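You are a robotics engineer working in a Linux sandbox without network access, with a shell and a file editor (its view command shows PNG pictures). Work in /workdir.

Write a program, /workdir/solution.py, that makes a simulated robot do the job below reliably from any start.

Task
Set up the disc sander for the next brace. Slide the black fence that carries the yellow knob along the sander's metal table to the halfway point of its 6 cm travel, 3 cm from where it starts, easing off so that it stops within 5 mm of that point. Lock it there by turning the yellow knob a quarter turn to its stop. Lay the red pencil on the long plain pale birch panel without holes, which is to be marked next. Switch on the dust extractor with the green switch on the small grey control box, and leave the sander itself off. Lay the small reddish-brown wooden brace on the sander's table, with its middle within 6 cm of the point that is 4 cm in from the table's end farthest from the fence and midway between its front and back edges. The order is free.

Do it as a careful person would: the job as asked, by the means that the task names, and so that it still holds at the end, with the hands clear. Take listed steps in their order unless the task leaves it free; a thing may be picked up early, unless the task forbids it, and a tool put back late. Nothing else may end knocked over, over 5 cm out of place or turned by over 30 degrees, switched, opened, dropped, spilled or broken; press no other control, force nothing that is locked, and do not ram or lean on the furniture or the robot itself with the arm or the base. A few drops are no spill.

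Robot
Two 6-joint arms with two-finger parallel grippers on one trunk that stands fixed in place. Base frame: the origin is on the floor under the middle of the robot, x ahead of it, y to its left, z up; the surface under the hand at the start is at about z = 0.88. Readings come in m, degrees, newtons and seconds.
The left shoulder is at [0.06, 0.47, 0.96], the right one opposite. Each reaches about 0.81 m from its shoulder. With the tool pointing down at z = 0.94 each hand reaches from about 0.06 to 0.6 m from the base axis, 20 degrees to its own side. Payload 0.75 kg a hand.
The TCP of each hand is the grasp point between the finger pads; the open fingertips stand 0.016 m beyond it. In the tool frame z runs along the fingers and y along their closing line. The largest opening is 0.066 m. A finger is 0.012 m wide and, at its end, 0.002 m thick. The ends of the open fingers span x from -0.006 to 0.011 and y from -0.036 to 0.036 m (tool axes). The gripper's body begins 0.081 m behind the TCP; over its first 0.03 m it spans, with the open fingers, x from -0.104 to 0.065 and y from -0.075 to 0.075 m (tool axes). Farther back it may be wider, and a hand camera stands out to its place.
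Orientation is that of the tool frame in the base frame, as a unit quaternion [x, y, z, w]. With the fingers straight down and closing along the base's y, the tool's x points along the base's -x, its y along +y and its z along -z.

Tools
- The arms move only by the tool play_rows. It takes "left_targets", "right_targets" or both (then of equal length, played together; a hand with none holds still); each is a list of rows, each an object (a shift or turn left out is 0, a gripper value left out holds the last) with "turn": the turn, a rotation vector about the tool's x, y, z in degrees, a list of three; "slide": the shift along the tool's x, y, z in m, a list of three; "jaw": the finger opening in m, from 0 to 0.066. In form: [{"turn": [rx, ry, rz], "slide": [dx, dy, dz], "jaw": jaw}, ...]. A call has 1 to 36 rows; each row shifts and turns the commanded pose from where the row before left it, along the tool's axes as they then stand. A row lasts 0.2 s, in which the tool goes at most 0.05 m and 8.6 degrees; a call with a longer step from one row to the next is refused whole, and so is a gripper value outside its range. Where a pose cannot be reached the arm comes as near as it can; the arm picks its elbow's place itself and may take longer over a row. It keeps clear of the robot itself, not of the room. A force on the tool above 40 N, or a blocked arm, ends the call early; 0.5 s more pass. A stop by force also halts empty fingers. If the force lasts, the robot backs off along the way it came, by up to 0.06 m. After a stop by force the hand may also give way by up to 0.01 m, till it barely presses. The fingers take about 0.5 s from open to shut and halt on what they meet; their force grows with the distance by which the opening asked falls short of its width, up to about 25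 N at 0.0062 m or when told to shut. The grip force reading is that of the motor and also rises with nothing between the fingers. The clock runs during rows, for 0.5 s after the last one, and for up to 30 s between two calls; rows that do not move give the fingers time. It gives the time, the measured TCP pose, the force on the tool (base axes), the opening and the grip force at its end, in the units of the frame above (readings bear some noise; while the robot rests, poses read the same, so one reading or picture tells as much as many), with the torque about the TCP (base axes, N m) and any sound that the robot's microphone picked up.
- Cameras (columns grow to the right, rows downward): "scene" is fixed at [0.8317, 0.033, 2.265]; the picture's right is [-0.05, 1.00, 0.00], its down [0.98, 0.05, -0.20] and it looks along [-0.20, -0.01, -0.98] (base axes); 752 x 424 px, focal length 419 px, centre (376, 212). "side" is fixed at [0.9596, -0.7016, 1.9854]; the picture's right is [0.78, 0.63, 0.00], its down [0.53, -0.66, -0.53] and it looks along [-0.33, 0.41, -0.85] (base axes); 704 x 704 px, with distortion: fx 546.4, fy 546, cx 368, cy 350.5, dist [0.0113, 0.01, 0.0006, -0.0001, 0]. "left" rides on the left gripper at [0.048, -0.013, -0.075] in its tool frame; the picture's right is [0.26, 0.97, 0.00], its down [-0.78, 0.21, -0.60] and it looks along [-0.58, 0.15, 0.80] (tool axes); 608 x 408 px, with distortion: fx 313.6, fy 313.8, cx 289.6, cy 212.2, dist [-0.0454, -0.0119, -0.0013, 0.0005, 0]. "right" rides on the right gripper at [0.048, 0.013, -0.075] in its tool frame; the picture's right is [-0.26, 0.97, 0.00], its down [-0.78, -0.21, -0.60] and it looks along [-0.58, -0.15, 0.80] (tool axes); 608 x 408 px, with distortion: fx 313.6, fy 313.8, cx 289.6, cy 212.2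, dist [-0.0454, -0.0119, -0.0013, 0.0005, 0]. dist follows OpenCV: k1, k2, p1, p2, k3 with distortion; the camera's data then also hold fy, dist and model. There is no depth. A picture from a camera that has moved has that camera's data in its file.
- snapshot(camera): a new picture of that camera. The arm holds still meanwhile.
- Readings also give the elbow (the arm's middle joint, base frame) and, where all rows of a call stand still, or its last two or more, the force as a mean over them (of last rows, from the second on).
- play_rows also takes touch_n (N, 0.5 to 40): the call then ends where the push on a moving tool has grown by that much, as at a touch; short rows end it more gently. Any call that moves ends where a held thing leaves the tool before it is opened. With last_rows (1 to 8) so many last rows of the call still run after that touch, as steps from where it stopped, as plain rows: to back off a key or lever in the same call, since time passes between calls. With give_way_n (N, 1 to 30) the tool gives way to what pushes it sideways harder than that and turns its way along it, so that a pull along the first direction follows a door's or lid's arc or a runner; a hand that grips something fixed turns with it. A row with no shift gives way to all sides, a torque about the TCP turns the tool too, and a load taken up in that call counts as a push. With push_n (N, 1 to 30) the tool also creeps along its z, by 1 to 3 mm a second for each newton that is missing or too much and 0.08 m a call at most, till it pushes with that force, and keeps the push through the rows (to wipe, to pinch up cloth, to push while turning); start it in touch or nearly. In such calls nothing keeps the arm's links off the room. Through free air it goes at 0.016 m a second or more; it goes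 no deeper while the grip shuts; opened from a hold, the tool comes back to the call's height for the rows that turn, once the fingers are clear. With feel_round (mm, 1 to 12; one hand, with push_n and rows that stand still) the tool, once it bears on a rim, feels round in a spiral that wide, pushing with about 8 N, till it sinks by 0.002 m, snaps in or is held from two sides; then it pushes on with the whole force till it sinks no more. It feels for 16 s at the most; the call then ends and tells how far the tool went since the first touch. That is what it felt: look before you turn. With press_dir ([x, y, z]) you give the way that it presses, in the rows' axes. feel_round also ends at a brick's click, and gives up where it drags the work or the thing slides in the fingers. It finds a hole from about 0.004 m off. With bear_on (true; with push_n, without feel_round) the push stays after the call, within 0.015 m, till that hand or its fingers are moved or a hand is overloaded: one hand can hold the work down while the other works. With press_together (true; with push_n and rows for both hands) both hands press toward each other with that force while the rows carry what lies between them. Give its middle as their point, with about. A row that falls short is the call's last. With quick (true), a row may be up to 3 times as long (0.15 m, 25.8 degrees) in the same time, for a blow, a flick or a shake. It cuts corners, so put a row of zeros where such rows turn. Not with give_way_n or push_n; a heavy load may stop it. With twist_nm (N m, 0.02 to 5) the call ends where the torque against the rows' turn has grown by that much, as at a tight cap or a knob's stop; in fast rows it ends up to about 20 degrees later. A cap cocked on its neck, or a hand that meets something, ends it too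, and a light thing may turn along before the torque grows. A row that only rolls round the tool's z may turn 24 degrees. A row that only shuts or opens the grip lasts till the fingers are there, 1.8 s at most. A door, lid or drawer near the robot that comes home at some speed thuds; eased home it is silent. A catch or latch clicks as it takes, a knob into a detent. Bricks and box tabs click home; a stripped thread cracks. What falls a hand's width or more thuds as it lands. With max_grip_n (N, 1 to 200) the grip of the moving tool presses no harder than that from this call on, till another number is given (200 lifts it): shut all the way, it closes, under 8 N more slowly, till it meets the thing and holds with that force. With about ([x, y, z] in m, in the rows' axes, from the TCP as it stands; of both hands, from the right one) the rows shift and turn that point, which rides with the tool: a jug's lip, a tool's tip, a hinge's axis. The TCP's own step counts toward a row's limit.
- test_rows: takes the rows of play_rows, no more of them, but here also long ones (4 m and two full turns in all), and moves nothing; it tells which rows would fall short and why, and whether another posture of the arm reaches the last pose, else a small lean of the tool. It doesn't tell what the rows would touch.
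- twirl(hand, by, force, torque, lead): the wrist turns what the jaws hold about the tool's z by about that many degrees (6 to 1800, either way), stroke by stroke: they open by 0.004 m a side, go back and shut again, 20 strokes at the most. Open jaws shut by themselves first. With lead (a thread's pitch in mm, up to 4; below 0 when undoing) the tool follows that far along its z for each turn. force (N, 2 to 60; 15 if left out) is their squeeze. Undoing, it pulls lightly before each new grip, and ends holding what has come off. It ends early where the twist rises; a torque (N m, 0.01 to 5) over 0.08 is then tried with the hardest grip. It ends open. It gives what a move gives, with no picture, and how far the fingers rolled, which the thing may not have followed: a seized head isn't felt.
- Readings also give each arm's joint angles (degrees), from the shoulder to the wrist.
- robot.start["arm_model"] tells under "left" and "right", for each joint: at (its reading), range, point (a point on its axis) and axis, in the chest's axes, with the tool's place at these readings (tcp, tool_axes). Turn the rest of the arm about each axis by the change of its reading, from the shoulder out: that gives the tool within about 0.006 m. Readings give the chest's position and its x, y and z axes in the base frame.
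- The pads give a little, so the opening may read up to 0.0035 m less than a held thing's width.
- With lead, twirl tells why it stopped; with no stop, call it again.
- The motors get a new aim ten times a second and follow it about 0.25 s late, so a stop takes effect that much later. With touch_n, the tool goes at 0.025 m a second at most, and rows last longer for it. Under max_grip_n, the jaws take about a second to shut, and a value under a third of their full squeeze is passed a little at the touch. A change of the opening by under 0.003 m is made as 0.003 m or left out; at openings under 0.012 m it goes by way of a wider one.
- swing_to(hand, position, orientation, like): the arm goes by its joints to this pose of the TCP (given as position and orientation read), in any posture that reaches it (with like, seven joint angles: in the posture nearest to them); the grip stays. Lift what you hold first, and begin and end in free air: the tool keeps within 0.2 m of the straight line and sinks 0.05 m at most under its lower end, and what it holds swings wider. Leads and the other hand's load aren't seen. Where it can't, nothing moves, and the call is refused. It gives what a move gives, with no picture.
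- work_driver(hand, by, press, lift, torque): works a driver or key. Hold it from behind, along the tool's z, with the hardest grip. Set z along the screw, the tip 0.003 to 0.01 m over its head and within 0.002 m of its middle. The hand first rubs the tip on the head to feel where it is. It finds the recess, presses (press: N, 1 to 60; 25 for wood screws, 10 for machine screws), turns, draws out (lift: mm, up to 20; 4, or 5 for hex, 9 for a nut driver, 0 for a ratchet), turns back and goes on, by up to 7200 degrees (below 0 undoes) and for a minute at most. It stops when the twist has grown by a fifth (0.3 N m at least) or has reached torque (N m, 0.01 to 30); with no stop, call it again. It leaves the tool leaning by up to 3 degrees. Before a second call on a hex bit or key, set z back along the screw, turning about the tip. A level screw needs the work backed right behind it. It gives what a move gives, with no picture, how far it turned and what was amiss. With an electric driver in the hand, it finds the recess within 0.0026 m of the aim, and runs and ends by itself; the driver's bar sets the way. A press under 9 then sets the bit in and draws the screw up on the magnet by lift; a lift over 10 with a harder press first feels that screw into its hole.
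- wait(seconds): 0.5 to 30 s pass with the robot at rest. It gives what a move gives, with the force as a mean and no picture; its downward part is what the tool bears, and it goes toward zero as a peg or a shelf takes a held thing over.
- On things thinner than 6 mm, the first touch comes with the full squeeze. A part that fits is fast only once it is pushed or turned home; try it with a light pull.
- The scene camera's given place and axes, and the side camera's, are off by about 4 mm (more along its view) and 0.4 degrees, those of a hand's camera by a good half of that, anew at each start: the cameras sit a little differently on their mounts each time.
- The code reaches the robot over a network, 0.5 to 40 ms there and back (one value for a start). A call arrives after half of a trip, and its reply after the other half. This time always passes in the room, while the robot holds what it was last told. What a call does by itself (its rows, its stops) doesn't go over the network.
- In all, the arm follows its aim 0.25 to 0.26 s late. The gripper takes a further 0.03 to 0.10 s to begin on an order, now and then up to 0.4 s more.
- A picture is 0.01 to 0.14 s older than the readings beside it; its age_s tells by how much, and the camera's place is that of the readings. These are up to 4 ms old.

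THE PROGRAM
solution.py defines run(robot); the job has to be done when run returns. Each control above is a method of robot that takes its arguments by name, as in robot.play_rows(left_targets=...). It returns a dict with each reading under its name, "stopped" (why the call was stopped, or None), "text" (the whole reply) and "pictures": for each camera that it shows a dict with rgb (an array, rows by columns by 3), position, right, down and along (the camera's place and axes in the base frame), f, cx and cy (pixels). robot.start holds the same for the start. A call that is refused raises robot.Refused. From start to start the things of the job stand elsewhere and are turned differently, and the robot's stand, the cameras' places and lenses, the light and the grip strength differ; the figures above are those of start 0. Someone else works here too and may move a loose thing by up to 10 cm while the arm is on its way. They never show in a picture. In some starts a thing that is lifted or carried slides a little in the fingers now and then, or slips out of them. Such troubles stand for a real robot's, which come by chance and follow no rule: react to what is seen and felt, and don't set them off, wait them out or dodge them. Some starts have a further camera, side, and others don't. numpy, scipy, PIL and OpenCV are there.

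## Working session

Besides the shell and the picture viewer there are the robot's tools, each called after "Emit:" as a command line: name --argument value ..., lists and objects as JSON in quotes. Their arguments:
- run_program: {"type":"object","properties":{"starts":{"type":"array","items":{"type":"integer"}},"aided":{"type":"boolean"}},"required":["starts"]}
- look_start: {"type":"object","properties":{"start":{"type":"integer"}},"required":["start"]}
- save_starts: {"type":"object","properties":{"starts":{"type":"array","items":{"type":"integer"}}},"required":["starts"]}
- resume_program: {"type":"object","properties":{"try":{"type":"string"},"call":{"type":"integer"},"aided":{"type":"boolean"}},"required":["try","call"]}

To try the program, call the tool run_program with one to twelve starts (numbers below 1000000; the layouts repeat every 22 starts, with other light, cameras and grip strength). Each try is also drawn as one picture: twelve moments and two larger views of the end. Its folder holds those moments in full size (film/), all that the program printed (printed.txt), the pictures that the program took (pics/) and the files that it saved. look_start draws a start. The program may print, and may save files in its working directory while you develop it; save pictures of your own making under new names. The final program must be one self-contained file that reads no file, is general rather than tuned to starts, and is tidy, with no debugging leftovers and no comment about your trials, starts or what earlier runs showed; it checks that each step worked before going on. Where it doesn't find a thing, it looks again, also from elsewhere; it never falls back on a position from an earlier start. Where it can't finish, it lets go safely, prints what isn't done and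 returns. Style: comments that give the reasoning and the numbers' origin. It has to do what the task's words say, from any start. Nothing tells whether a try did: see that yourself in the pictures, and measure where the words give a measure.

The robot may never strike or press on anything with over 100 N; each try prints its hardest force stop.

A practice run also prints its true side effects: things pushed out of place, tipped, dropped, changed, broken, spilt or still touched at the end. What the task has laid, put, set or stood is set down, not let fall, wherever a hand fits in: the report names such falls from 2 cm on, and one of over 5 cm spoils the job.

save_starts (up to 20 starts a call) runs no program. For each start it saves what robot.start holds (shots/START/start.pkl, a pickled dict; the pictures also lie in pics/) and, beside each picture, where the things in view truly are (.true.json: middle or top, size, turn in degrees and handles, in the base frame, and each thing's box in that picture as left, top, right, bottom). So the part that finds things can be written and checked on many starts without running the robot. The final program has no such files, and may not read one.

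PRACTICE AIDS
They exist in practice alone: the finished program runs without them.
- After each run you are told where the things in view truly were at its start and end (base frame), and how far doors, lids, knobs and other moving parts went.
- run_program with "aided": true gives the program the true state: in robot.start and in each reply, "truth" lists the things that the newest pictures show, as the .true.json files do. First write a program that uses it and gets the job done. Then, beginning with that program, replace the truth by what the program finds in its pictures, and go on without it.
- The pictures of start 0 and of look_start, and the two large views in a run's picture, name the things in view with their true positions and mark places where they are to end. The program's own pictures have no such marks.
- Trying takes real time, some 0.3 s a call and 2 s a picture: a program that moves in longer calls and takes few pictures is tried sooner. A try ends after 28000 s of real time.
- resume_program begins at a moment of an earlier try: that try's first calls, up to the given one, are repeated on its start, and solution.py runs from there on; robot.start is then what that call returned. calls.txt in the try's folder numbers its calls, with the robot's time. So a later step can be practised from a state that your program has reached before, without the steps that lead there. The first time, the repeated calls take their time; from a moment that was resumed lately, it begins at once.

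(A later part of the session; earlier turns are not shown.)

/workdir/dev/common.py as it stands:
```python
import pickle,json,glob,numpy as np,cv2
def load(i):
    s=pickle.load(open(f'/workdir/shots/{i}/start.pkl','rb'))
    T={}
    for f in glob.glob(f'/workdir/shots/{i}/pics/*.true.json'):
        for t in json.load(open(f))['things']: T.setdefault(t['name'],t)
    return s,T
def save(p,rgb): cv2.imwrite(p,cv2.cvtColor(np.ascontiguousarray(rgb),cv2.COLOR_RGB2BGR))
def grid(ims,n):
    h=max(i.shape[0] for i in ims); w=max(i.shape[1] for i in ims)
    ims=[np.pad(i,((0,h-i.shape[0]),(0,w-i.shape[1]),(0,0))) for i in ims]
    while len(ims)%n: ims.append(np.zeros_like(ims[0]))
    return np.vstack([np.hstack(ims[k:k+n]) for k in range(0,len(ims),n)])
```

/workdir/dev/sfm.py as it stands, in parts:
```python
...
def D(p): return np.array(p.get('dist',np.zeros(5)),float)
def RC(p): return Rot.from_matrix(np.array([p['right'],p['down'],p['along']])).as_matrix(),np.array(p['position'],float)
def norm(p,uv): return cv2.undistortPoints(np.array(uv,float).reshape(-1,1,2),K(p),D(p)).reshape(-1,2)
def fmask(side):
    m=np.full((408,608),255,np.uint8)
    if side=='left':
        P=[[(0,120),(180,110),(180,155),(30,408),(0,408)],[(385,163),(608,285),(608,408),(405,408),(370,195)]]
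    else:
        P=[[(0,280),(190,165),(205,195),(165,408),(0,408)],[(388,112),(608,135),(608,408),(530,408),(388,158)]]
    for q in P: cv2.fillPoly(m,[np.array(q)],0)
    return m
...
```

View /workdir/pics/a.png

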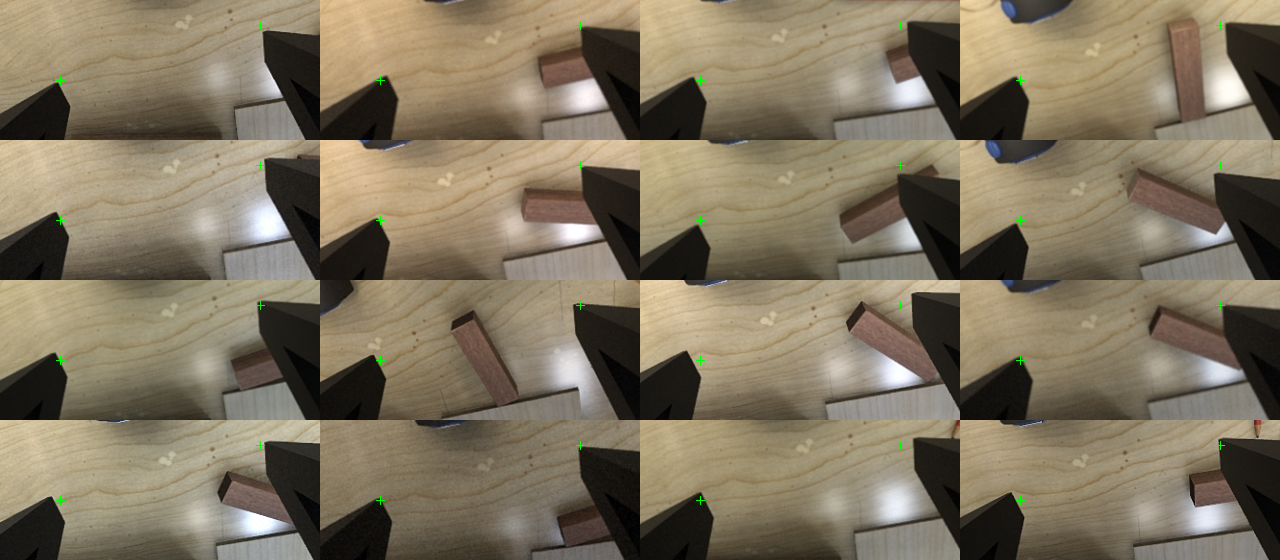

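```bash
cd /workdir/dev; cat > vis.py <<'E'
import numpy as np, cv2
from scipy.spatial.transform import Rotation
from scipy.ndimage import gaussian_filter1d, maximum_filter1d

def unit(v):
    v = np.asarray(v, float)
    return v / np.maximum(np.linalg.norm(v, axis=-1, keepdims=True), 1e-12)

def pose(at=(0, 0, 0), turn=(0, 0, 0)):
    T = np.eye(4)
    T[:3, :3] = cv2.Rodrigues(np.radians(np.asarray(turn, float)))[0]
    T[:3, 3] = at
    return T

def flat(x, y, z, yaw):
    return pose((x, y, z), (0, 0, yaw))

def apply(T, points):
    return np.asarray(points, float) @ T[:3, :3].T + T[:3, 3]

def turn_of(T):
    return Rotation.from_matrix(T[:3, :3]).as_rotvec(degrees=True)

inv = np.linalg.inv

class View:
    def __init__(self, picture):
        self.rgb = cv2.GaussianBlur(np.asarray(picture['rgb'], np.float32), (0, 0), 0.6)
        self.focal = np.array([picture['f'], picture.get('fy', picture['f'])])
        self.centre = np.array([picture['cx'], picture['cy']])
        self.dist = np.array(picture.get('dist', np.zeros(5)), float)
        axes = np.array([picture['right'], picture['down'], picture['along']]).T
        self.pose = pose(picture['position'], Rotation.from_matrix(axes).as_rotvec(degrees=True))
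        self.clear = np.ones(self.rgb.shape[:2], np.float32)

    def pixels(self, p):
        k1, k2, p1, p2, k3 = self.dist
        z = np.maximum(p[..., 2], 0.005)
        x, y = p[..., 0] / z, p[..., 1] / z
        r = np.minimum(x * x + y * y, 2.0)
        g = 1 + r * (k1 + r * (k2 + r * k3))
        u = x * g + 2 * p1 * x * y + p2 * (r + 2 * x * x)
        v = y * g + 2 * p2 * x * y + p1 * (r + 2 * y * y)
        return np.stack([u, v], -1) * self.focal + self.centre

def sample(image, uv):
    uv = np.clip(uv, -9, 9999).astype(np.float32)
    return cv2.remap(image, uv[..., 0], uv[..., 1], cv2.INTER_LINEAR)

ANY = np.zeros(3)
YELLOW = np.array([0.5, 0.5, -1.0])
RED = np.array([2.0, -2.0, 0.0])
GREEN = np.array([-1.0, 1.5, -0.5])
DARK = np.full(3, -0.33)

def line(a, b, spacing, outward=(0, 0, 0), colour=ANY):
    a, b = np.asarray(a, float), np.asarray(b, float)
    n = max(1, round(np.linalg.norm(b - a) / spacing))
    t = (np.arange(n)[:, None] + 0.5) / n
    return np.hstack([a + t * (b - a), np.tile(np.r_[unit(b - a), outward, colour], (n, 1))])

def box_edges(eye, centre, half, spacing, colour=ANY, radius=0.0):
    centre, half, E = np.asarray(centre, float), np.asarray(half, float) - radius, np.eye(3)
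    rows = []
    for k in range(3):
        i, j = (k + 1) % 3, (k + 2) % 3
        for si in (-1, 1):
            for sj in (-1, 1):
                corner = si * E[i] + sj * E[j]
                mid = centre + corner * half
                seen = int(si * (eye - mid)[i] > 0) + int(sj * (eye - mid)[j] > 0)
                if half[k] > 1e-4 and (seen == 1 or (seen == 2 and not colour.any())):
                    out = unit(np.cross(E[k], eye - mid))
                    out *= np.sign(out @ corner)
                    mid = mid + radius * out
                    rows.append(line(mid - half[k] * E[k], mid + half[k] * E[k], spacing, out, colour))
    return np.vstack(rows)

def hidden(eye, points, centre, half):
    ray = points - eye
    ray = np.where(np.abs(ray) < 1e-9, 1e-9, ray)
    a, b = (np.subtract(centre, half) - eye) / ray, (np.add(centre, half) - eye) / ray
    enter, leave = np.minimum(a, b).max(1), np.maximum(a, b).min(1)
    return (enter < leave) & (enter < 0.99) & (enter > 0)

def edge_profiles(view, uv, normal, colour, reach):
    along = normal[:, ::-1] * (1, -1)
    t = np.arange(-reach - 1, reach + 1.01, 0.5)
    grid = uv[:, None] + t[None, :, None] * normal[:, None]
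    rgb = np.mean([sample(view.rgb, grid + s * along[:, None]) for s in (-2, -1, 0, 1, 2)], 0)
    clear = sample(view.clear, grid) > 0.99
    step = (rgb[:, :-4] - rgb[:, 4:]) / (gaussian_filter1d(rgb.mean(2), 6, axis=1)[:, 2:-2, None] + 25)
    signed = np.maximum(np.einsum('ntc,nc->nt', step, colour), 0)
    strength = np.where(colour.any(1)[:, None], signed, np.sqrt((step ** 2).mean(2)))
    return t[2:-2], strength * (clear[:, :-4] & clear[:, 4:])

def edge_peaks(t, strength):
    peak = (strength == maximum_filter1d(strength, 7, axis=1)) & (strength > 0.04)
    peak[:, [0, -1]] = False
    left, right = np.roll(strength, 1, 1), np.roll(strength, -1, 1)
    shift = 0.25 * (left - right) / np.minimum(left + right - 2 * strength, -1e-6)
    return t + np.clip(shift, -0.25, 0.25), peak * strength / (strength + 0.12)
E
cat > dims.py <<'E'
from vis import *
import pickle,common
from scipy.optimize import least_squares
np.set_printoptions(suppress=True,linewidth=200)
S=pickle.load(open('map.pkl','rb'));V=S['V']
from sfm import fmask
names='tx0 tx1 ty0 ty1 tz th slot0 slot1 rul dx dy dz dr fx fy fz fhx fhy fhz fr wx wy wz whx why whz wr'.split()
d0=np.array([442.5,543,-130,70,1062,12,475,489,457,546.3,-30,1070,75.5,497,50,1073,35,4.5,11,1,483,49,1099,15,4,8,3])*1e-3
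def model(d,eye,dd=None):
    g=dict(zip(names,d));h=dict(zip(names,d if dd is None else dd))
    def sp(name,k): return 0.003
    out=[]
    def L(a,b,n,o=(0,0,0),c=ANY): out.append(line(a,b,np.linalg.norm(np.subtract(a,b))/n,o,c))
    z=g['tz']
    for x in('tx0','tx1','slot0','slot1','rul'): L((g[x],-.125,z),(g[x],.065 if x[0]!='s' else .01,z),30)
    for y in('ty0','ty1'): L((.445,g[y],z),(.54,g[y],z),20)
    if eye[0]<.42: L((g['tx0'],-.125,z-g['th']),(g['tx0'],.065,z-g['th']),30)
    if eye[1]>.09: L((.445,g['ty1'],z-g['th']),(.54,g['ty1'],z-g['th']),20)
    a=np.radians(np.linspace(0,180,60));o=np.c_[0*a,np.cos(a),np.sin(a)]
    out.append(np.c_[np.array([g['dx'],g['dy'],g['dz']])+g['dr']*o,np.c_[0*a,-np.sin(a),np.cos(a)],o,np.tile(RED,(60,1))])
    out.append(box_edges(eye,[g['fx'],g['fy'],g['fz']],[g['fhx'],g['fhy'],g['fhz']],.003,DARK,g['fr']))
    out.append(box_edges(eye,[g['wx'],g['wy'],g['wz']],[g['whx'],g['why'],g['whz']],.002,YELLOW,g['wr']))
    return out
ids=[5,6,7,8,9,10,11,13,14,15,16,17,18,19,21,22,23,90,91,93,94,96,97]
views={}
for i in ids:
    v=View(V[i]['pic']);v.clear=(fmask(V[i]['side'])>0).astype(np.float32);T=np.eye(4);T[:3,:3]=S['Rs'][i].T;T[:3,3]=S['Cs'][i];v.pose=T;views[i]=v
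d=d0.copy()
for it,sig in enumerate((4,3,2,1.5,1,1,.8)):
    H=np.eye(len(d))/0.003**2;b=H@(d0-d);draw=[]
    for i,v in views.items():
        eye=v.pose[:3,3];Ti=inv(v.pose);parts=model(d,eye);E=np.vstack(parts);g=dict(zip(names,d))
        kind=np.concatenate([[k-len(parts)]*len(p) for k,p in enumerate(parts)])
        vis=~(hidden(eye,E[:,:3],[g['fx'],g['fy'],g['fz']],np.array([g['fhx'],g['fhy'],g['fhz']])+.001)&(kind!=-2))&~(hidden(eye,E[:,:3],[g['wx'],g['wy'],g['wz']],np.array([g['whx'],g['why'],g['whz']])+.001)&(kind!=-1))
        uv=v.pixels(apply(Ti,E[:,:3]));tn=unit(v.pixels(apply(Ti,E[:,:3]+1e-4*E[:,3:6]))-uv);n=tn[:,::-1]*(1,-1)
        n*=np.where(((v.pixels(apply(Ti,E[:,:3]+1e-4*E[:,6:9]))-uv)*n).sum(1)<0,-1,1)[:,None]
        J=np.zeros((len(E),len(d)))
        for k in range(len(d)):
            e=d.copy();e[k]+=1e-7;E2=np.vstack(model(e,eye))
            if len(E2)==len(E): J[:,k]=((v.pixels(apply(Ti,E2[:,:3]))-uv)*n).sum(1)/1e-7
        t,s=edge_profiles(v,uv,n,E[:,9:],12);tp,q=edge_peaks(t,s)
        w=q**2*np.exp(-tp**2/2/sig**2);W=w.sum(1);off=(w*tp).sum(1)/(W+1e-9);wt=vis*W/(W+.05)
        H+=J.T@(J*wt[:,None]);b+=J.T@(wt*off)
        im=cv2.resize(V[i]['pic']['rgb'],None,fx=2,fy=2,interpolation=cv2.INTER_CUBIC)
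        for p,a,vv in zip(uv,wt,vis):
            if vv and np.abs(p).max()<2000: cv2.circle(im,tuple(map(int,np.round(p*2+.5))),1,(0,255,0) if a>.5 else (255,0,255),-1)
        draw.append(im[:440,250:950])
    d=d+np.linalg.solve(H,b)
print({k:round(float(x*1000),1) for k,x in zip(names,d)})
common.save('/workdir/pics/a.png',common.grid([draw[ids.index(i)] for i in (7,9,11,16)],2))
E
python3 dims.py
```

```text
{'tx0': 441.5, 'tx1': 542.2, 'ty0': -130.0, 'ty1': 69.7, 'tz': 1063.2, 'th': 10.3, 'slot0': 473.6, 'slot1': 488.6, 'rul': 456.5, 'dx': 546.1, 'dy': -30.4, 'dz': 1071.1, 'dr': 74.9, 'fx': 496.4, 'fy': 48.9, 'fz': 1074.5, 'fhx': 34.6, 'fhy': 5.8, 'fhz': 10.5, 'fr': 1.5, 'wx': 481.4, 'wy': 49.0, 'wz': 1101.2, 'whx': 14.8, 'why': 3.9, 'whz': 6.7, 'wr': 2.4}
```

View /workdir/pics/a.png

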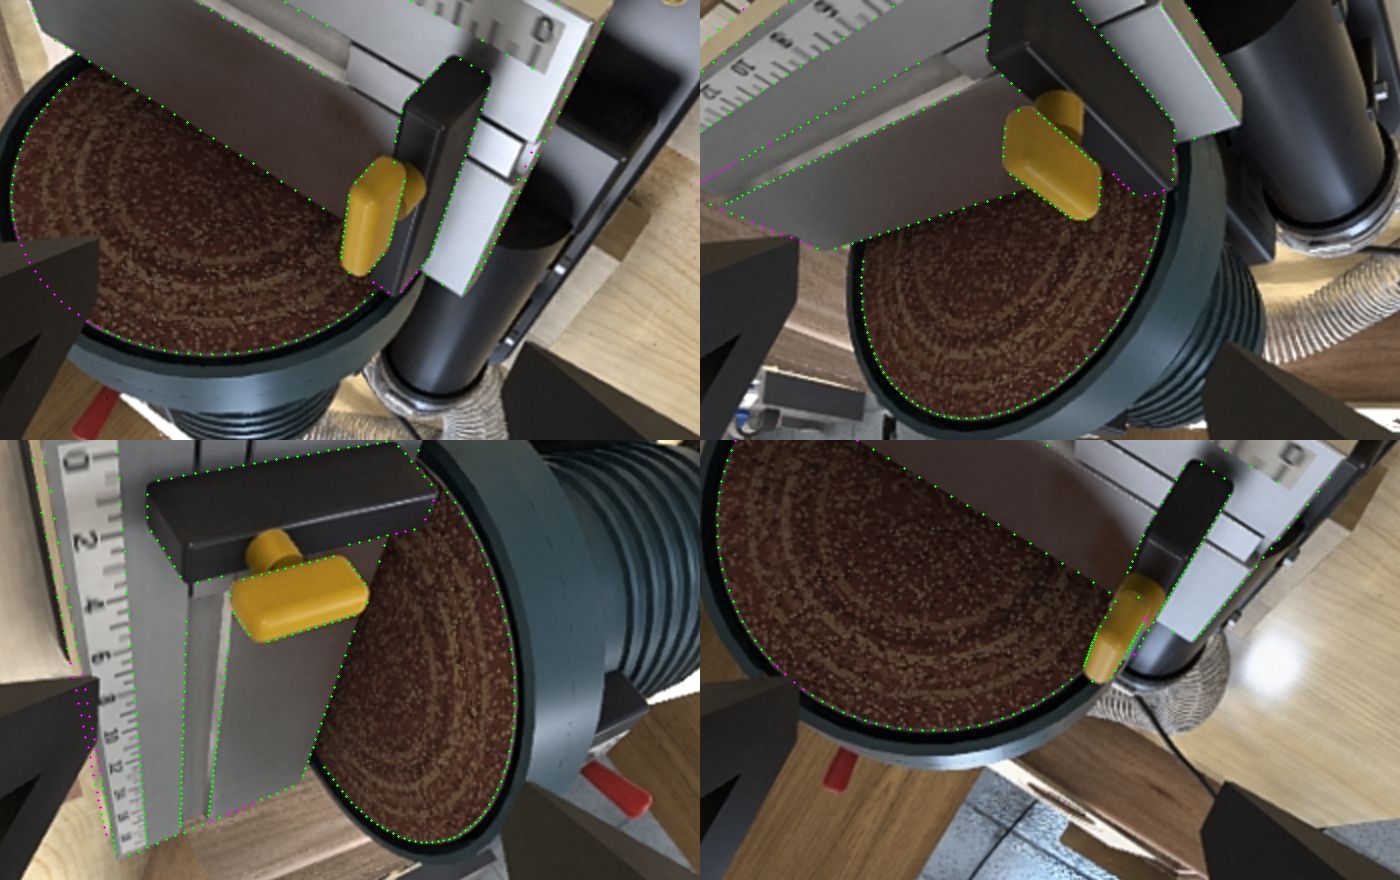

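```bash
cd /workdir/dev; cat > dims2.py <<'E'
from vis import *
import pickle,common
np.set_printoptions(suppress=True,linewidth=200)
S=pickle.load(open('map.pkl','rb'));V=S['V']
from sfm import fmask
names='bx by bz bhx bhy bhz lx ly lz ang l0 l1 lr'.split()
d0=np.array([601,271,910,36,52,28,601,271,940,220,10,31,3.2])*1e-3
def model(d,eye):
    g=dict(zip(names,d));out=[]
    out.append(box_edges(eye,[g['bx'],g['by'],g['bz']],[g['bhx'],g['bhy'],g['bhz']],.004,ANY,0))
    T=pose([g['lx'],g['ly'],g['lz']],[0,g['ang']*100,0])
    E=box_edges(apply(inv(T),eye),[0,0,(g['l0']+g['l1'])/2],[g['lr']+2e-4,g['lr']+2e-4,(g['l1']-g['l0'])/2],.002,GREEN,g['lr'])
    E[:,:3]=apply(T,E[:,:3]);E[:,3:6]=E[:,3:6]@T[:3,:3].T;E[:,6:9]=E[:,6:9]@T[:3,:3].T
    return out+[E]
ids=[7,18,19,22,23,80,81,82,83,84,85,86]
views={}
for i in ids:
    v=View(V[i]['pic']);v.clear=(fmask(V[i]['side'])>0).astype(np.float32);T=np.eye(4);T[:3,:3]=S['Rs'][i].T;T[:3,3]=S['Cs'][i];v.pose=T;views[i]=v
d=d0.copy()
for it,sig in enumerate((8,6,4,3,2,1.5,1,1,.8)):
    H=np.eye(len(d))/0.003**2;H[9,9]*=.01;b=H@(d0-d);draw=[]
    for i,v in views.items():
        eye=v.pose[:3,3];Ti=inv(v.pose);parts=model(d,eye);E=np.vstack(parts)
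        uv=v.pixels(apply(Ti,E[:,:3]));tn=unit(v.pixels(apply(Ti,E[:,:3]+1e-4*E[:,3:6]))-uv);n=tn[:,::-1]*(1,-1)
        n*=np.where(((v.pixels(apply(Ti,E[:,:3]+1e-4*E[:,6:9]))-uv)*n).sum(1)<0,-1,1)[:,None]
        J=np.zeros((len(E),len(d)))
        for k in range(len(d)):
            e=d.copy();e[k]+=1e-7;E2=np.vstack(model(e,eye))
            if len(E2)==len(E): J[:,k]=((v.pixels(apply(Ti,E2[:,:3]))-uv)*n).sum(1)/1e-7
        t,s=edge_profiles(v,uv,n,E[:,9:],20);tp,q=edge_peaks(t,s)
        w=q**2*np.exp(-tp**2/2/sig**2);W=w.sum(1);off=(w*tp).sum(1)/(W+1e-9);wt=W/(W+.05)
        H+=J.T@(J*wt[:,None]);b+=J.T@(wt*off)
        im=cv2.resize(V[i]['pic']['rgb'],None,fx=2,fy=2,interpolation=cv2.INTER_CUBIC)
        for p,a in zip(uv,wt):
            if np.abs(p).max()<2000: cv2.circle(im,tuple(map(int,np.round(p*2+.5))),1,(0,255,255) if a>.5 else (255,0,255),-1)
        draw.append(im[:400,300:950])
    d=d+np.linalg.solve(H,b)
print({k:round(float(x*1000),1) for k,x in zip(names,d)})
common.save('/workdir/pics/a.png',common.grid([draw[ids.index(i)] for i in (81,82,83,84)],2))
G=S['X'][S['good']];F=G[(G[:,1]<-.46)&(G[:,1]>-.75)&(G[:,0]>.5)&(G[:,0]<1.0)&(G[:,2]>.89)];print(F[np.argsort(F[:,2])][-12:].round(3))
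E
python3 dims2.py
cat > dims3.py <<'E'
from vis import *
from common import *
from scipy.optimize import least_squares
# corners and lines of the fingers in the start pictures
obs=[]
for i in range(40):
  s=load(i)[0]
  for side in('right','left'):
    p=s['pictures'][side];v=View(p);g=v.rgb.max(2)
    Tt=pose(s[side+'_position'],Rotation.from_quat(s[side+'_orientation']).as_rotvec(degrees=True));M=inv(v.pose)@Tt
    for sg in(-1,1):
        if side=='left' and sg==1: continue
        c=v.pixels(apply(M,[[.004,sg*.033,.016]]))[0].round().astype(int)
        win=g[c[1]-45:c[1]+55,c[0]-70:c[0]+70]
        lo=np.percentile(win,10);hi=np.median(win[:20])
        m=cv2.resize(win,None,fx=4,fy=4)<(np.sqrt(lo*hi)+(lo+hi)/2)/2+8
        cs=max(cv2.findContours(m.astype(np.uint8),0,1)[0],key=len)[:,0]
        cs=cs[(cs.min(1)>2)&(cs[:,0]<556)&(cs[:,1]<396)]
        obs.append((v,M,sg,(cs[::8]+.5)/4-.5+c-[70,45],side))
def dist(P,Q):
    d=[]
    for a,b in zip(P[:-1],P[1:]):
        t=np.clip((Q-a)@(b-a)/((b-a)@(b-a)),0,1);d.append(np.linalg.norm(Q-a-t[:,None]*(b-a),axis=1))
    return np.min(d,0)
def poly(x,sg): return np.array([[x[0],sg*x[1],-24],[x[2],sg*x[3],16],[x[4],sg*33,16],[x[5],sg*33,-24]])*1e-3
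def res(x,o,t):
    v,M,sg,Q,side=o
    return dist(v.pixels(apply(M,poly(x,sg)+t*1e-3)),Q)
x=np.array([18,40,9,34,-1,-3.]);groups={}
for o in obs: groups.setdefault(id(o[0].rgb),[]).append(o)
G=list(groups.values());ts=np.zeros((len(G),3))
for it in range(6):
    for k,g in enumerate(G): ts[k]=least_squares(lambda t:np.r_[np.concatenate([res(x,o,t) for o in g]),t*.3],ts[k],loss='soft_l1').x
    two=np.array([len(g)==2 for g in G]);ts-=ts.mean(0)
    x=least_squares(lambda x:np.concatenate([res(x,o,t) for g,t in zip(G,ts) for o in g]),x,loss='cauchy').x
    print(x.round(2),ts[two].std(0).round(2),ts[two].mean(0).round(2),np.median([np.median(res(x,o,t)) for g,t in zip(G,ts) for o in g]))
print(ts[:2].round(1))
E
python3 dims3.py
```

```text
{'bx': 600.0, 'by': 271.2, 'bz': 909.7, 'bhx': 39.2, 'bhy': 54.0, 'bhz': 28.7, 'lx': 598.8, 'ly': 271.2, 'lz': 938.2, 'ang': 218.6, 'l0': 4.1, 'l1': 34.4, 'lr': 4.1}
[[ 0.601 -0.471  0.984]
 [ 0.614 -0.473  0.985]
 [ 0.689 -0.486  0.985]
 [ 0.626 -0.476  0.985]
 [ 0.666 -0.479  0.987]
 [ 0.551 -0.471  0.987]
 [ 0.557 -0.461  0.988]
 [ 0.553 -0.464  0.993]
 [ 0.528 -0.575  0.994]
 [ 0.561 -0.461  0.998]
 [ 0.563 -0.474  1.003]
 [ 0.807 -0.477  1.011]]
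[ 15.07  75.37  11.19  29.36 -41.48  48.46] [2.05 1.57 5.8 ] [-6.75 -3.07 13.84] 4.4621624471316395
[  8.93  93.25  11.5   27.88 -52.66 131.68] [3.63 2.24 7.99] [-2.17 -0.66  3.63] 3.2881154962628076
[  8.06  92.62  11.4   27.18 -54.22 137.08] [3.6  2.02 9.31] [-1.18  0.02  1.7 ] 2.4843343371656665
[  9.26  85.94  11.54  26.72 -53.43 142.19] [3.74 2.   9.95] [-0.86  0.42  1.21] 2.5758254337564783
[ 10.1   81.72  11.53  26.45 -53.94 152.  ] [ 3.85  2.04 10.31] [-0.41  0.8   0.23] 2.576382390451095
[ 10.72  78.84  11.48  26.23 -55.26 148.54] [ 3.82  2.03 10.22] [ 0.28  1.26 -1.49] 2.8617938151968034
[[ -2.3   2.7   0.2]
 [ 35.   12.8 -87.1]]
```

View /workdir/pics/a.png

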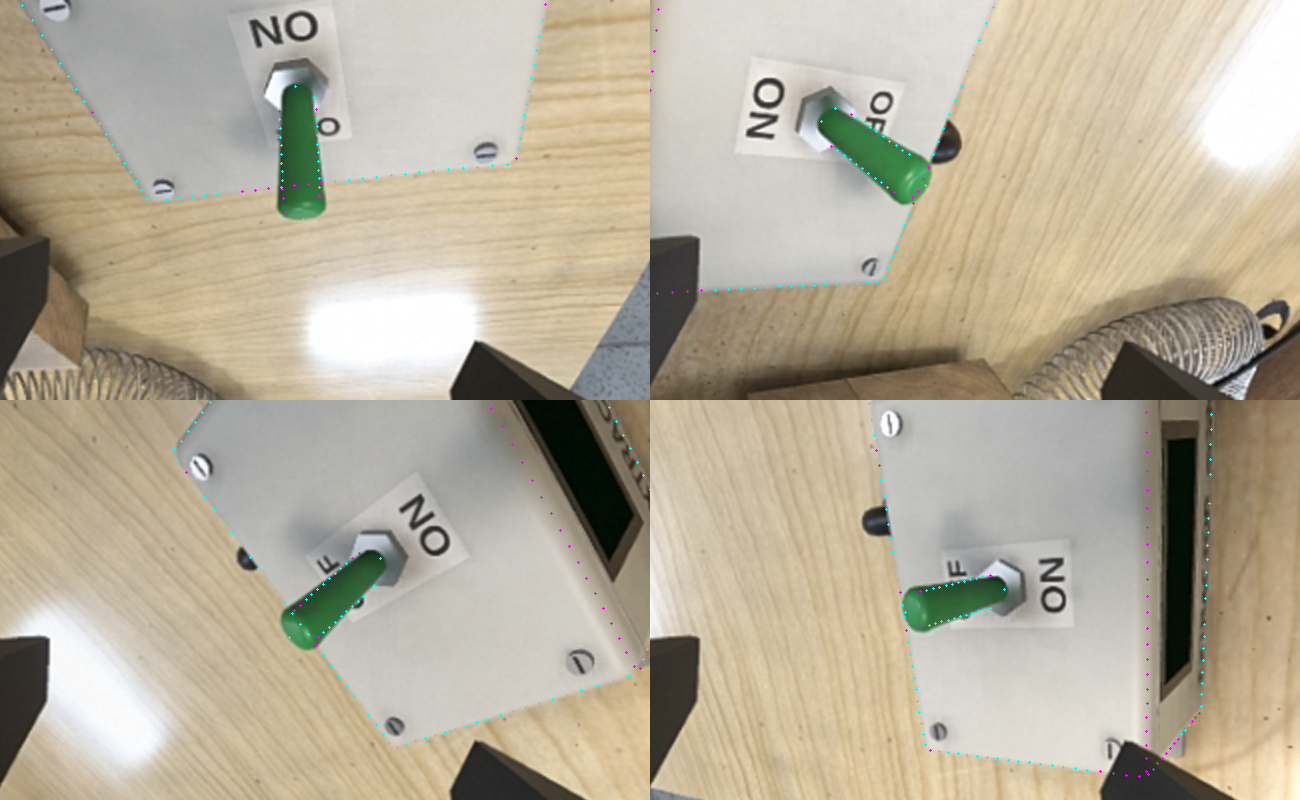

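```bash
cd /workdir/dev; cat > dims3.py <<'E'
from vis import *
from common import *
np.set_printoptions(suppress=True,linewidth=200)
O=[]
for i in range(40):
  s=load(i)[0]
  for side in('right','left'):
    p=s['pictures'][side];v=View(p)
    Tt=pose(s[side+'_position'],Rotation.from_quat(s[side+'_orientation']).as_rotvec(degrees=True));O.append((v,inv(v.pose)@Tt,p))
def model(x):
    o=[]
    for sg in(-1,1):
        A,B,C,D=np.array([[x[0],sg*x[1],-14],[x[2],sg*x[3],16],[x[4],sg*33,16],[x[5],sg*33,-14]])*1e-3
        for a,b,n,out in((A,B,16,(1,0,0)),(B,C,8,(0,-sg,1)),(C,D,16,(-1,-sg,0))):
            f=.1;o.append(line(a+(b-a)*f,b-(b-a)*f,np.linalg.norm(b-a)*.8/n,out,DARK))
    return np.vstack(o)
x=np.array([18.5,42,8.7,34,-1,-2.]);ts=np.zeros((len(O),3))
g=np.stack(np.meshgrid(*[np.arange(-8,8.1,.5)]*3),-1).reshape(-1,3)*1e-3
for it in range(6):
    H=np.eye(6)*1e-2;b=np.zeros(6);qs=[];draw=[]
    for k,(v,M,p) in enumerate(O):
        def geo(x,t):
            E=model(x);return E,v.pixels(apply(M,E[:,:3]+t))
        for rep in range(3):
            E,uv=geo(x,ts[k]);P=E[:,:3]+ts[k]
            tn=unit(v.pixels(apply(M,P+1e-4*E[:,3:6]))-uv);n=tn[:,::-1]*(1,-1)
            n*=np.where(((v.pixels(apply(M,P+1e-4*E[:,6:9]))-uv)*n).sum(1)<0,-1,1)[:,None]
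            J=np.stack([((geo(x,ts[k]+1e-6*e)[1]-uv)*n).sum(1)/1e-6 for e in np.eye(3)],1)
            t,s=edge_profiles(v,uv,n,E[:,9:],40)
            if it<2 and rep==0:
                sb=gaussian_filter1d(s,4,axis=1);idx=np.clip(((g@J.T-t[0])*2).round().astype(int),0,len(t)-1)
                ts[k]+=g[sb[np.arange(len(E)),idx].sum(1).argmax()];continue
            tp,q=edge_peaks(t,s);w=q**4*np.exp(-tp**2/2/2**2);W=w.sum(1);off=(w*tp).sum(1)/(W+1e-9);wt=W/(W+.02)
            A=J.T@(J*wt[:,None])+np.eye(3)/.003**2
            ts[k]+=np.linalg.solve(A,J.T@(wt*off)-ts[k]/.003**2)
        Jx=np.stack([((geo(x+1e-3*e,ts[k])[1]-geo(x,ts[k])[1])*n).sum(1)/1e-3 for e in np.eye(6)],1)
        B=Jx.T@(J*wt[:,None]);H+=Jx.T@(Jx*wt[:,None])-B@np.linalg.solve(A,B.T);b+=Jx.T@(wt*off)-B@np.linalg.solve(A,J.T@(wt*off)-ts[k]/.003**2)
        qs.append((wt.mean(),np.sqrt((wt*off**2).mean())))
        im=cv2.resize(p['rgb'],None,fx=2,fy=2,interpolation=cv2.INTER_CUBIC)
        for pp,a in zip(uv,wt): cv2.circle(im,tuple(map(int,np.round(pp*2+.5))),1,(0,255,255) if a>.5 else (255,0,255),-1)
        draw.append(im[200:500,220:940])
    x+=np.linalg.solve(H,b);print(x.round(2),(ts.mean(0)*1e3).round(2),(ts.std(0)*1e3).round(2),np.mean(qs,0),np.min(qs,0))
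print((ts[:2]*1e3).round(1),np.abs(ts).max(0))
save('/workdir/pics/a.png',grid(draw[:4],2))
E
python3 dims3.py
```

```text
[15.67 49.    9.45 32.53 -1.19 -5.6 ] [-1.52  0.17  1.53] [1.84 1.49 2.28] [0.90746026 1.5621269 ] [0.82406708 1.37748411]
[15.21 47.78  9.88 32.2  -1.27 -6.42] [-0.39  0.16 -0.93] [1.84 1.54 2.18] [0.94305083 0.94076172] [0.84710584 0.75109342]
[15.21 47.97  9.97 32.17 -1.3  -6.44] [ 0.02  0.16 -1.32] [1.82 1.55 2.18] [0.94576602 0.72261192] [0.85368162 0.48600239]
[15.22 47.93  9.98 32.16 -1.31 -6.44] [-0.    0.15 -1.44] [1.83 1.56 2.17] [0.94579477 0.72525807] [0.85386732 0.49886696]
[15.23 47.93  9.98 32.16 -1.31 -6.44] [ 0.    0.15 -1.45] [1.83 1.56 2.17] [0.94579725 0.72506872] [0.85336373 0.49875795]
[15.23 47.93  9.98 32.16 -1.31 -6.44] [-0.    0.15 -1.45] [1.82 1.56 2.17] [0.94579478 0.72514215] [0.85345628 0.4993552 ]
[[-1.4  1.4 -2.7]
 [ 0.1 -3.9 -5.5]] [0.00533371 0.00391659 0.00780081]
```

View /workdir/pics/a.png

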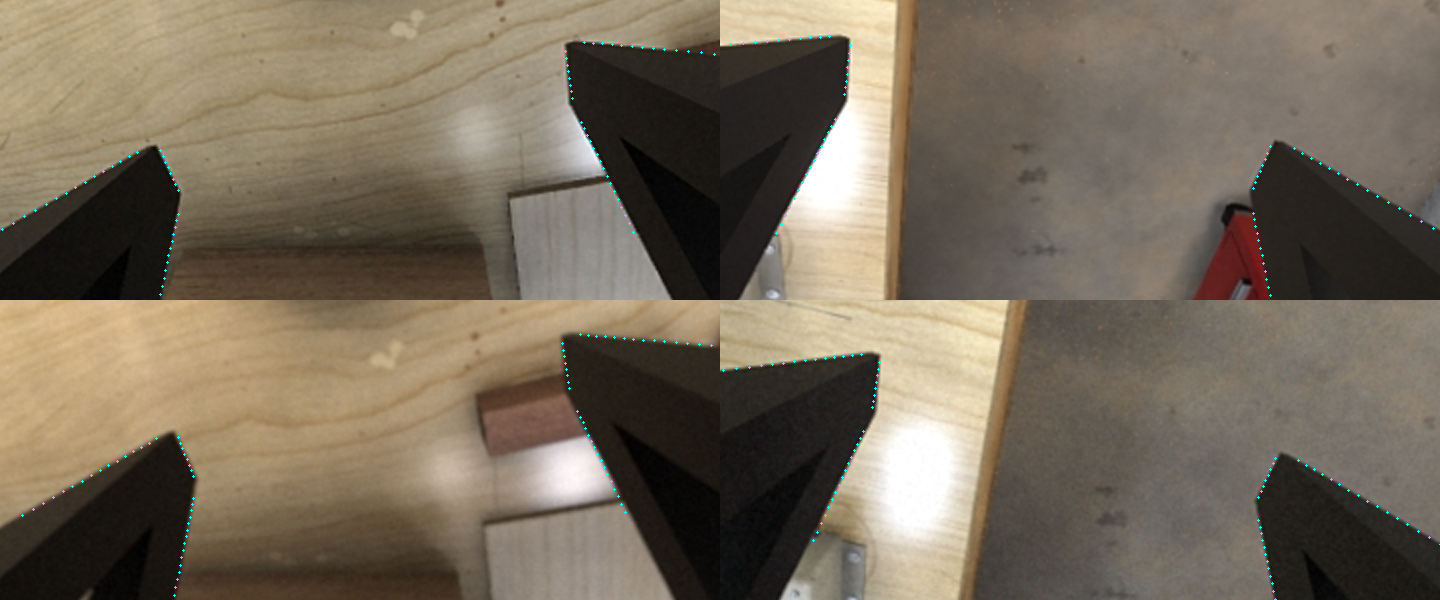

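```bash
cd /workdir/dev; cat > stats.py <<'E'
from vis import *
from common import *
np.set_printoptions(suppress=True,linewidth=200,precision=2)
def top(v,img,z,xs,ys):
    X,Y=np.meshgrid(xs,ys,indexing='ij');return sample(img,v.pixels(apply(inv(v.pose),np.stack([X,Y,0*X+z],-1))))
R={};ims=[]
for i in range(40):
    s,T=load(i);v=View(s['pictures']['scene']);L=np.log(v.rgb+10)
    F=np.dstack([L[...,0]-L[...,1],L[...,1]-L[...,2],L[...,1]])
    dy=T['fence lock']['centre'][1]-.049
    b=top(v,F,.88,np.arange(.22,.75,.005),np.arange(-.7,.5,.005)).reshape(-1,3);b=b[b[:,2]>np.median(b[:,2])];b=np.median(b,0)
    def at(n,p,r=0,fn=None):
        uv=v.pixels(apply(inv(v.pose),p));u,w=np.round(uv).astype(int)
        if not(5<u<745 and 5<w<418): return
        W=F[w-r:w+r+1,u-r:u+r+1].reshape(-1,3)
        R.setdefault(n,[]).append((np.median(W,0) if fn is None else W[(W@fn).argmax()])-b)
    R.setdefault('bench abs',[]).append(b)
    at('pencil',T['pencil']['centre'],4,[1,0,0]);at('brace',T['hardwood brace']['centre'],1)
    at('knob',[.483,.049+dy,1.1],5,[0,1,0]);at('lever',[.607,.27+dy,.96],5,[-1,0,0]);at('box',[.6,.30+dy,.94],1)
    at('panel',[.57,-.345+dy,.889],3);at('holed',[.95,-.42+dy,.91],2);at('table',[.5,-.05+dy,1.062],3);at('motor',[.68,-.03+dy,1.12],3);at('housing',[.56,-.03+dy,1.155],1)
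    at('bench near panel',[.5,-.41+dy,.88],1);at('bench l of panel',[.58,-.215+dy,.88],1);at('bench near box',[.6,.36+dy,.88],2);at('frame',[.55,-.52+dy,.99],1)
    if i in(3,8,11,12,24,30): 
        xs,ys=np.arange(.15,.85,.002),np.arange(-.7,.45,.002)
        ims.append(top(v,v.rgb,.89,xs,ys).astype(np.uint8))
for n,a in R.items(): a=np.array(a);print(f'{n:18s}',len(a),'min',a.min(0),'med',np.median(a,0),'max',a.max(0))
save('/workdir/pics/a.png',grid(ims,2))
E
python3 stats.py
```

```text
bench abs          40 min [0.02 0.1  5.08] med [0.07 0.17 5.22] max [0.12 0.23 5.41]
pencil             40 min [ 0.04 -0.11 -1.29] med [ 0.31  0.04 -0.61] max [ 0.84  0.18 -0.11]
brace              40 min [ 0.09 -0.08 -1.09] med [ 0.15 -0.04 -0.62] max [ 0.2   0.05 -0.47]
knob               40 min [ 0.09  0.44 -1.58] med [ 0.12  0.57 -0.72] max [ 0.17  1.07 -0.38]
lever              40 min [-0.67 -0.11 -0.88] med [-0.41  0.08 -0.49] max [-0.19  0.34 -0.31]
box                40 min [-0.13 -0.19 -0.17] med [-0.08 -0.15 -0.05] max [-0.04 -0.1   0.03]
panel              40 min [-0.07 -0.14 -0.28] med [-0.06 -0.12 -0.19] max [-0.04 -0.08 -0.12]
holed              40 min [-0.09 -0.19  0.17] med [-0.03 -0.13  0.27] max [ 0.   -0.07  0.35]
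table              40 min [-0.34 -0.28 -1.1 ] med [-0.08 -0.17 -0.64] max [-0.04 -0.11 -0.44]
motor              40 min [-0.36 -0.32 -1.15] med [-0.33 -0.28 -1.07] max [-0.25 -0.24 -0.98]
housing            40 min [-0.36 -0.3  -1.39] med [-0.33 -0.28 -1.06] max [-0.28 -0.23 -0.99]
bench near panel   40 min [-0.05 -0.12 -0.9 ] med [ 0.01  0.02 -0.45] max [ 0.03  0.07 -0.19]
bench l of panel   40 min [-0.02 -0.06 -0.53] med [-0.   -0.01 -0.44] max [ 0.03  0.03 -0.32]
bench near box     40 min [-0.07 -0.17 -0.22] med [-0.   -0.01 -0.07] max [0.03 0.07 0.35]
frame              40 min [ 0.04 -0.1  -0.92] med [ 0.06 -0.06 -0.76] max [ 0.11  0.07 -0.55]
```

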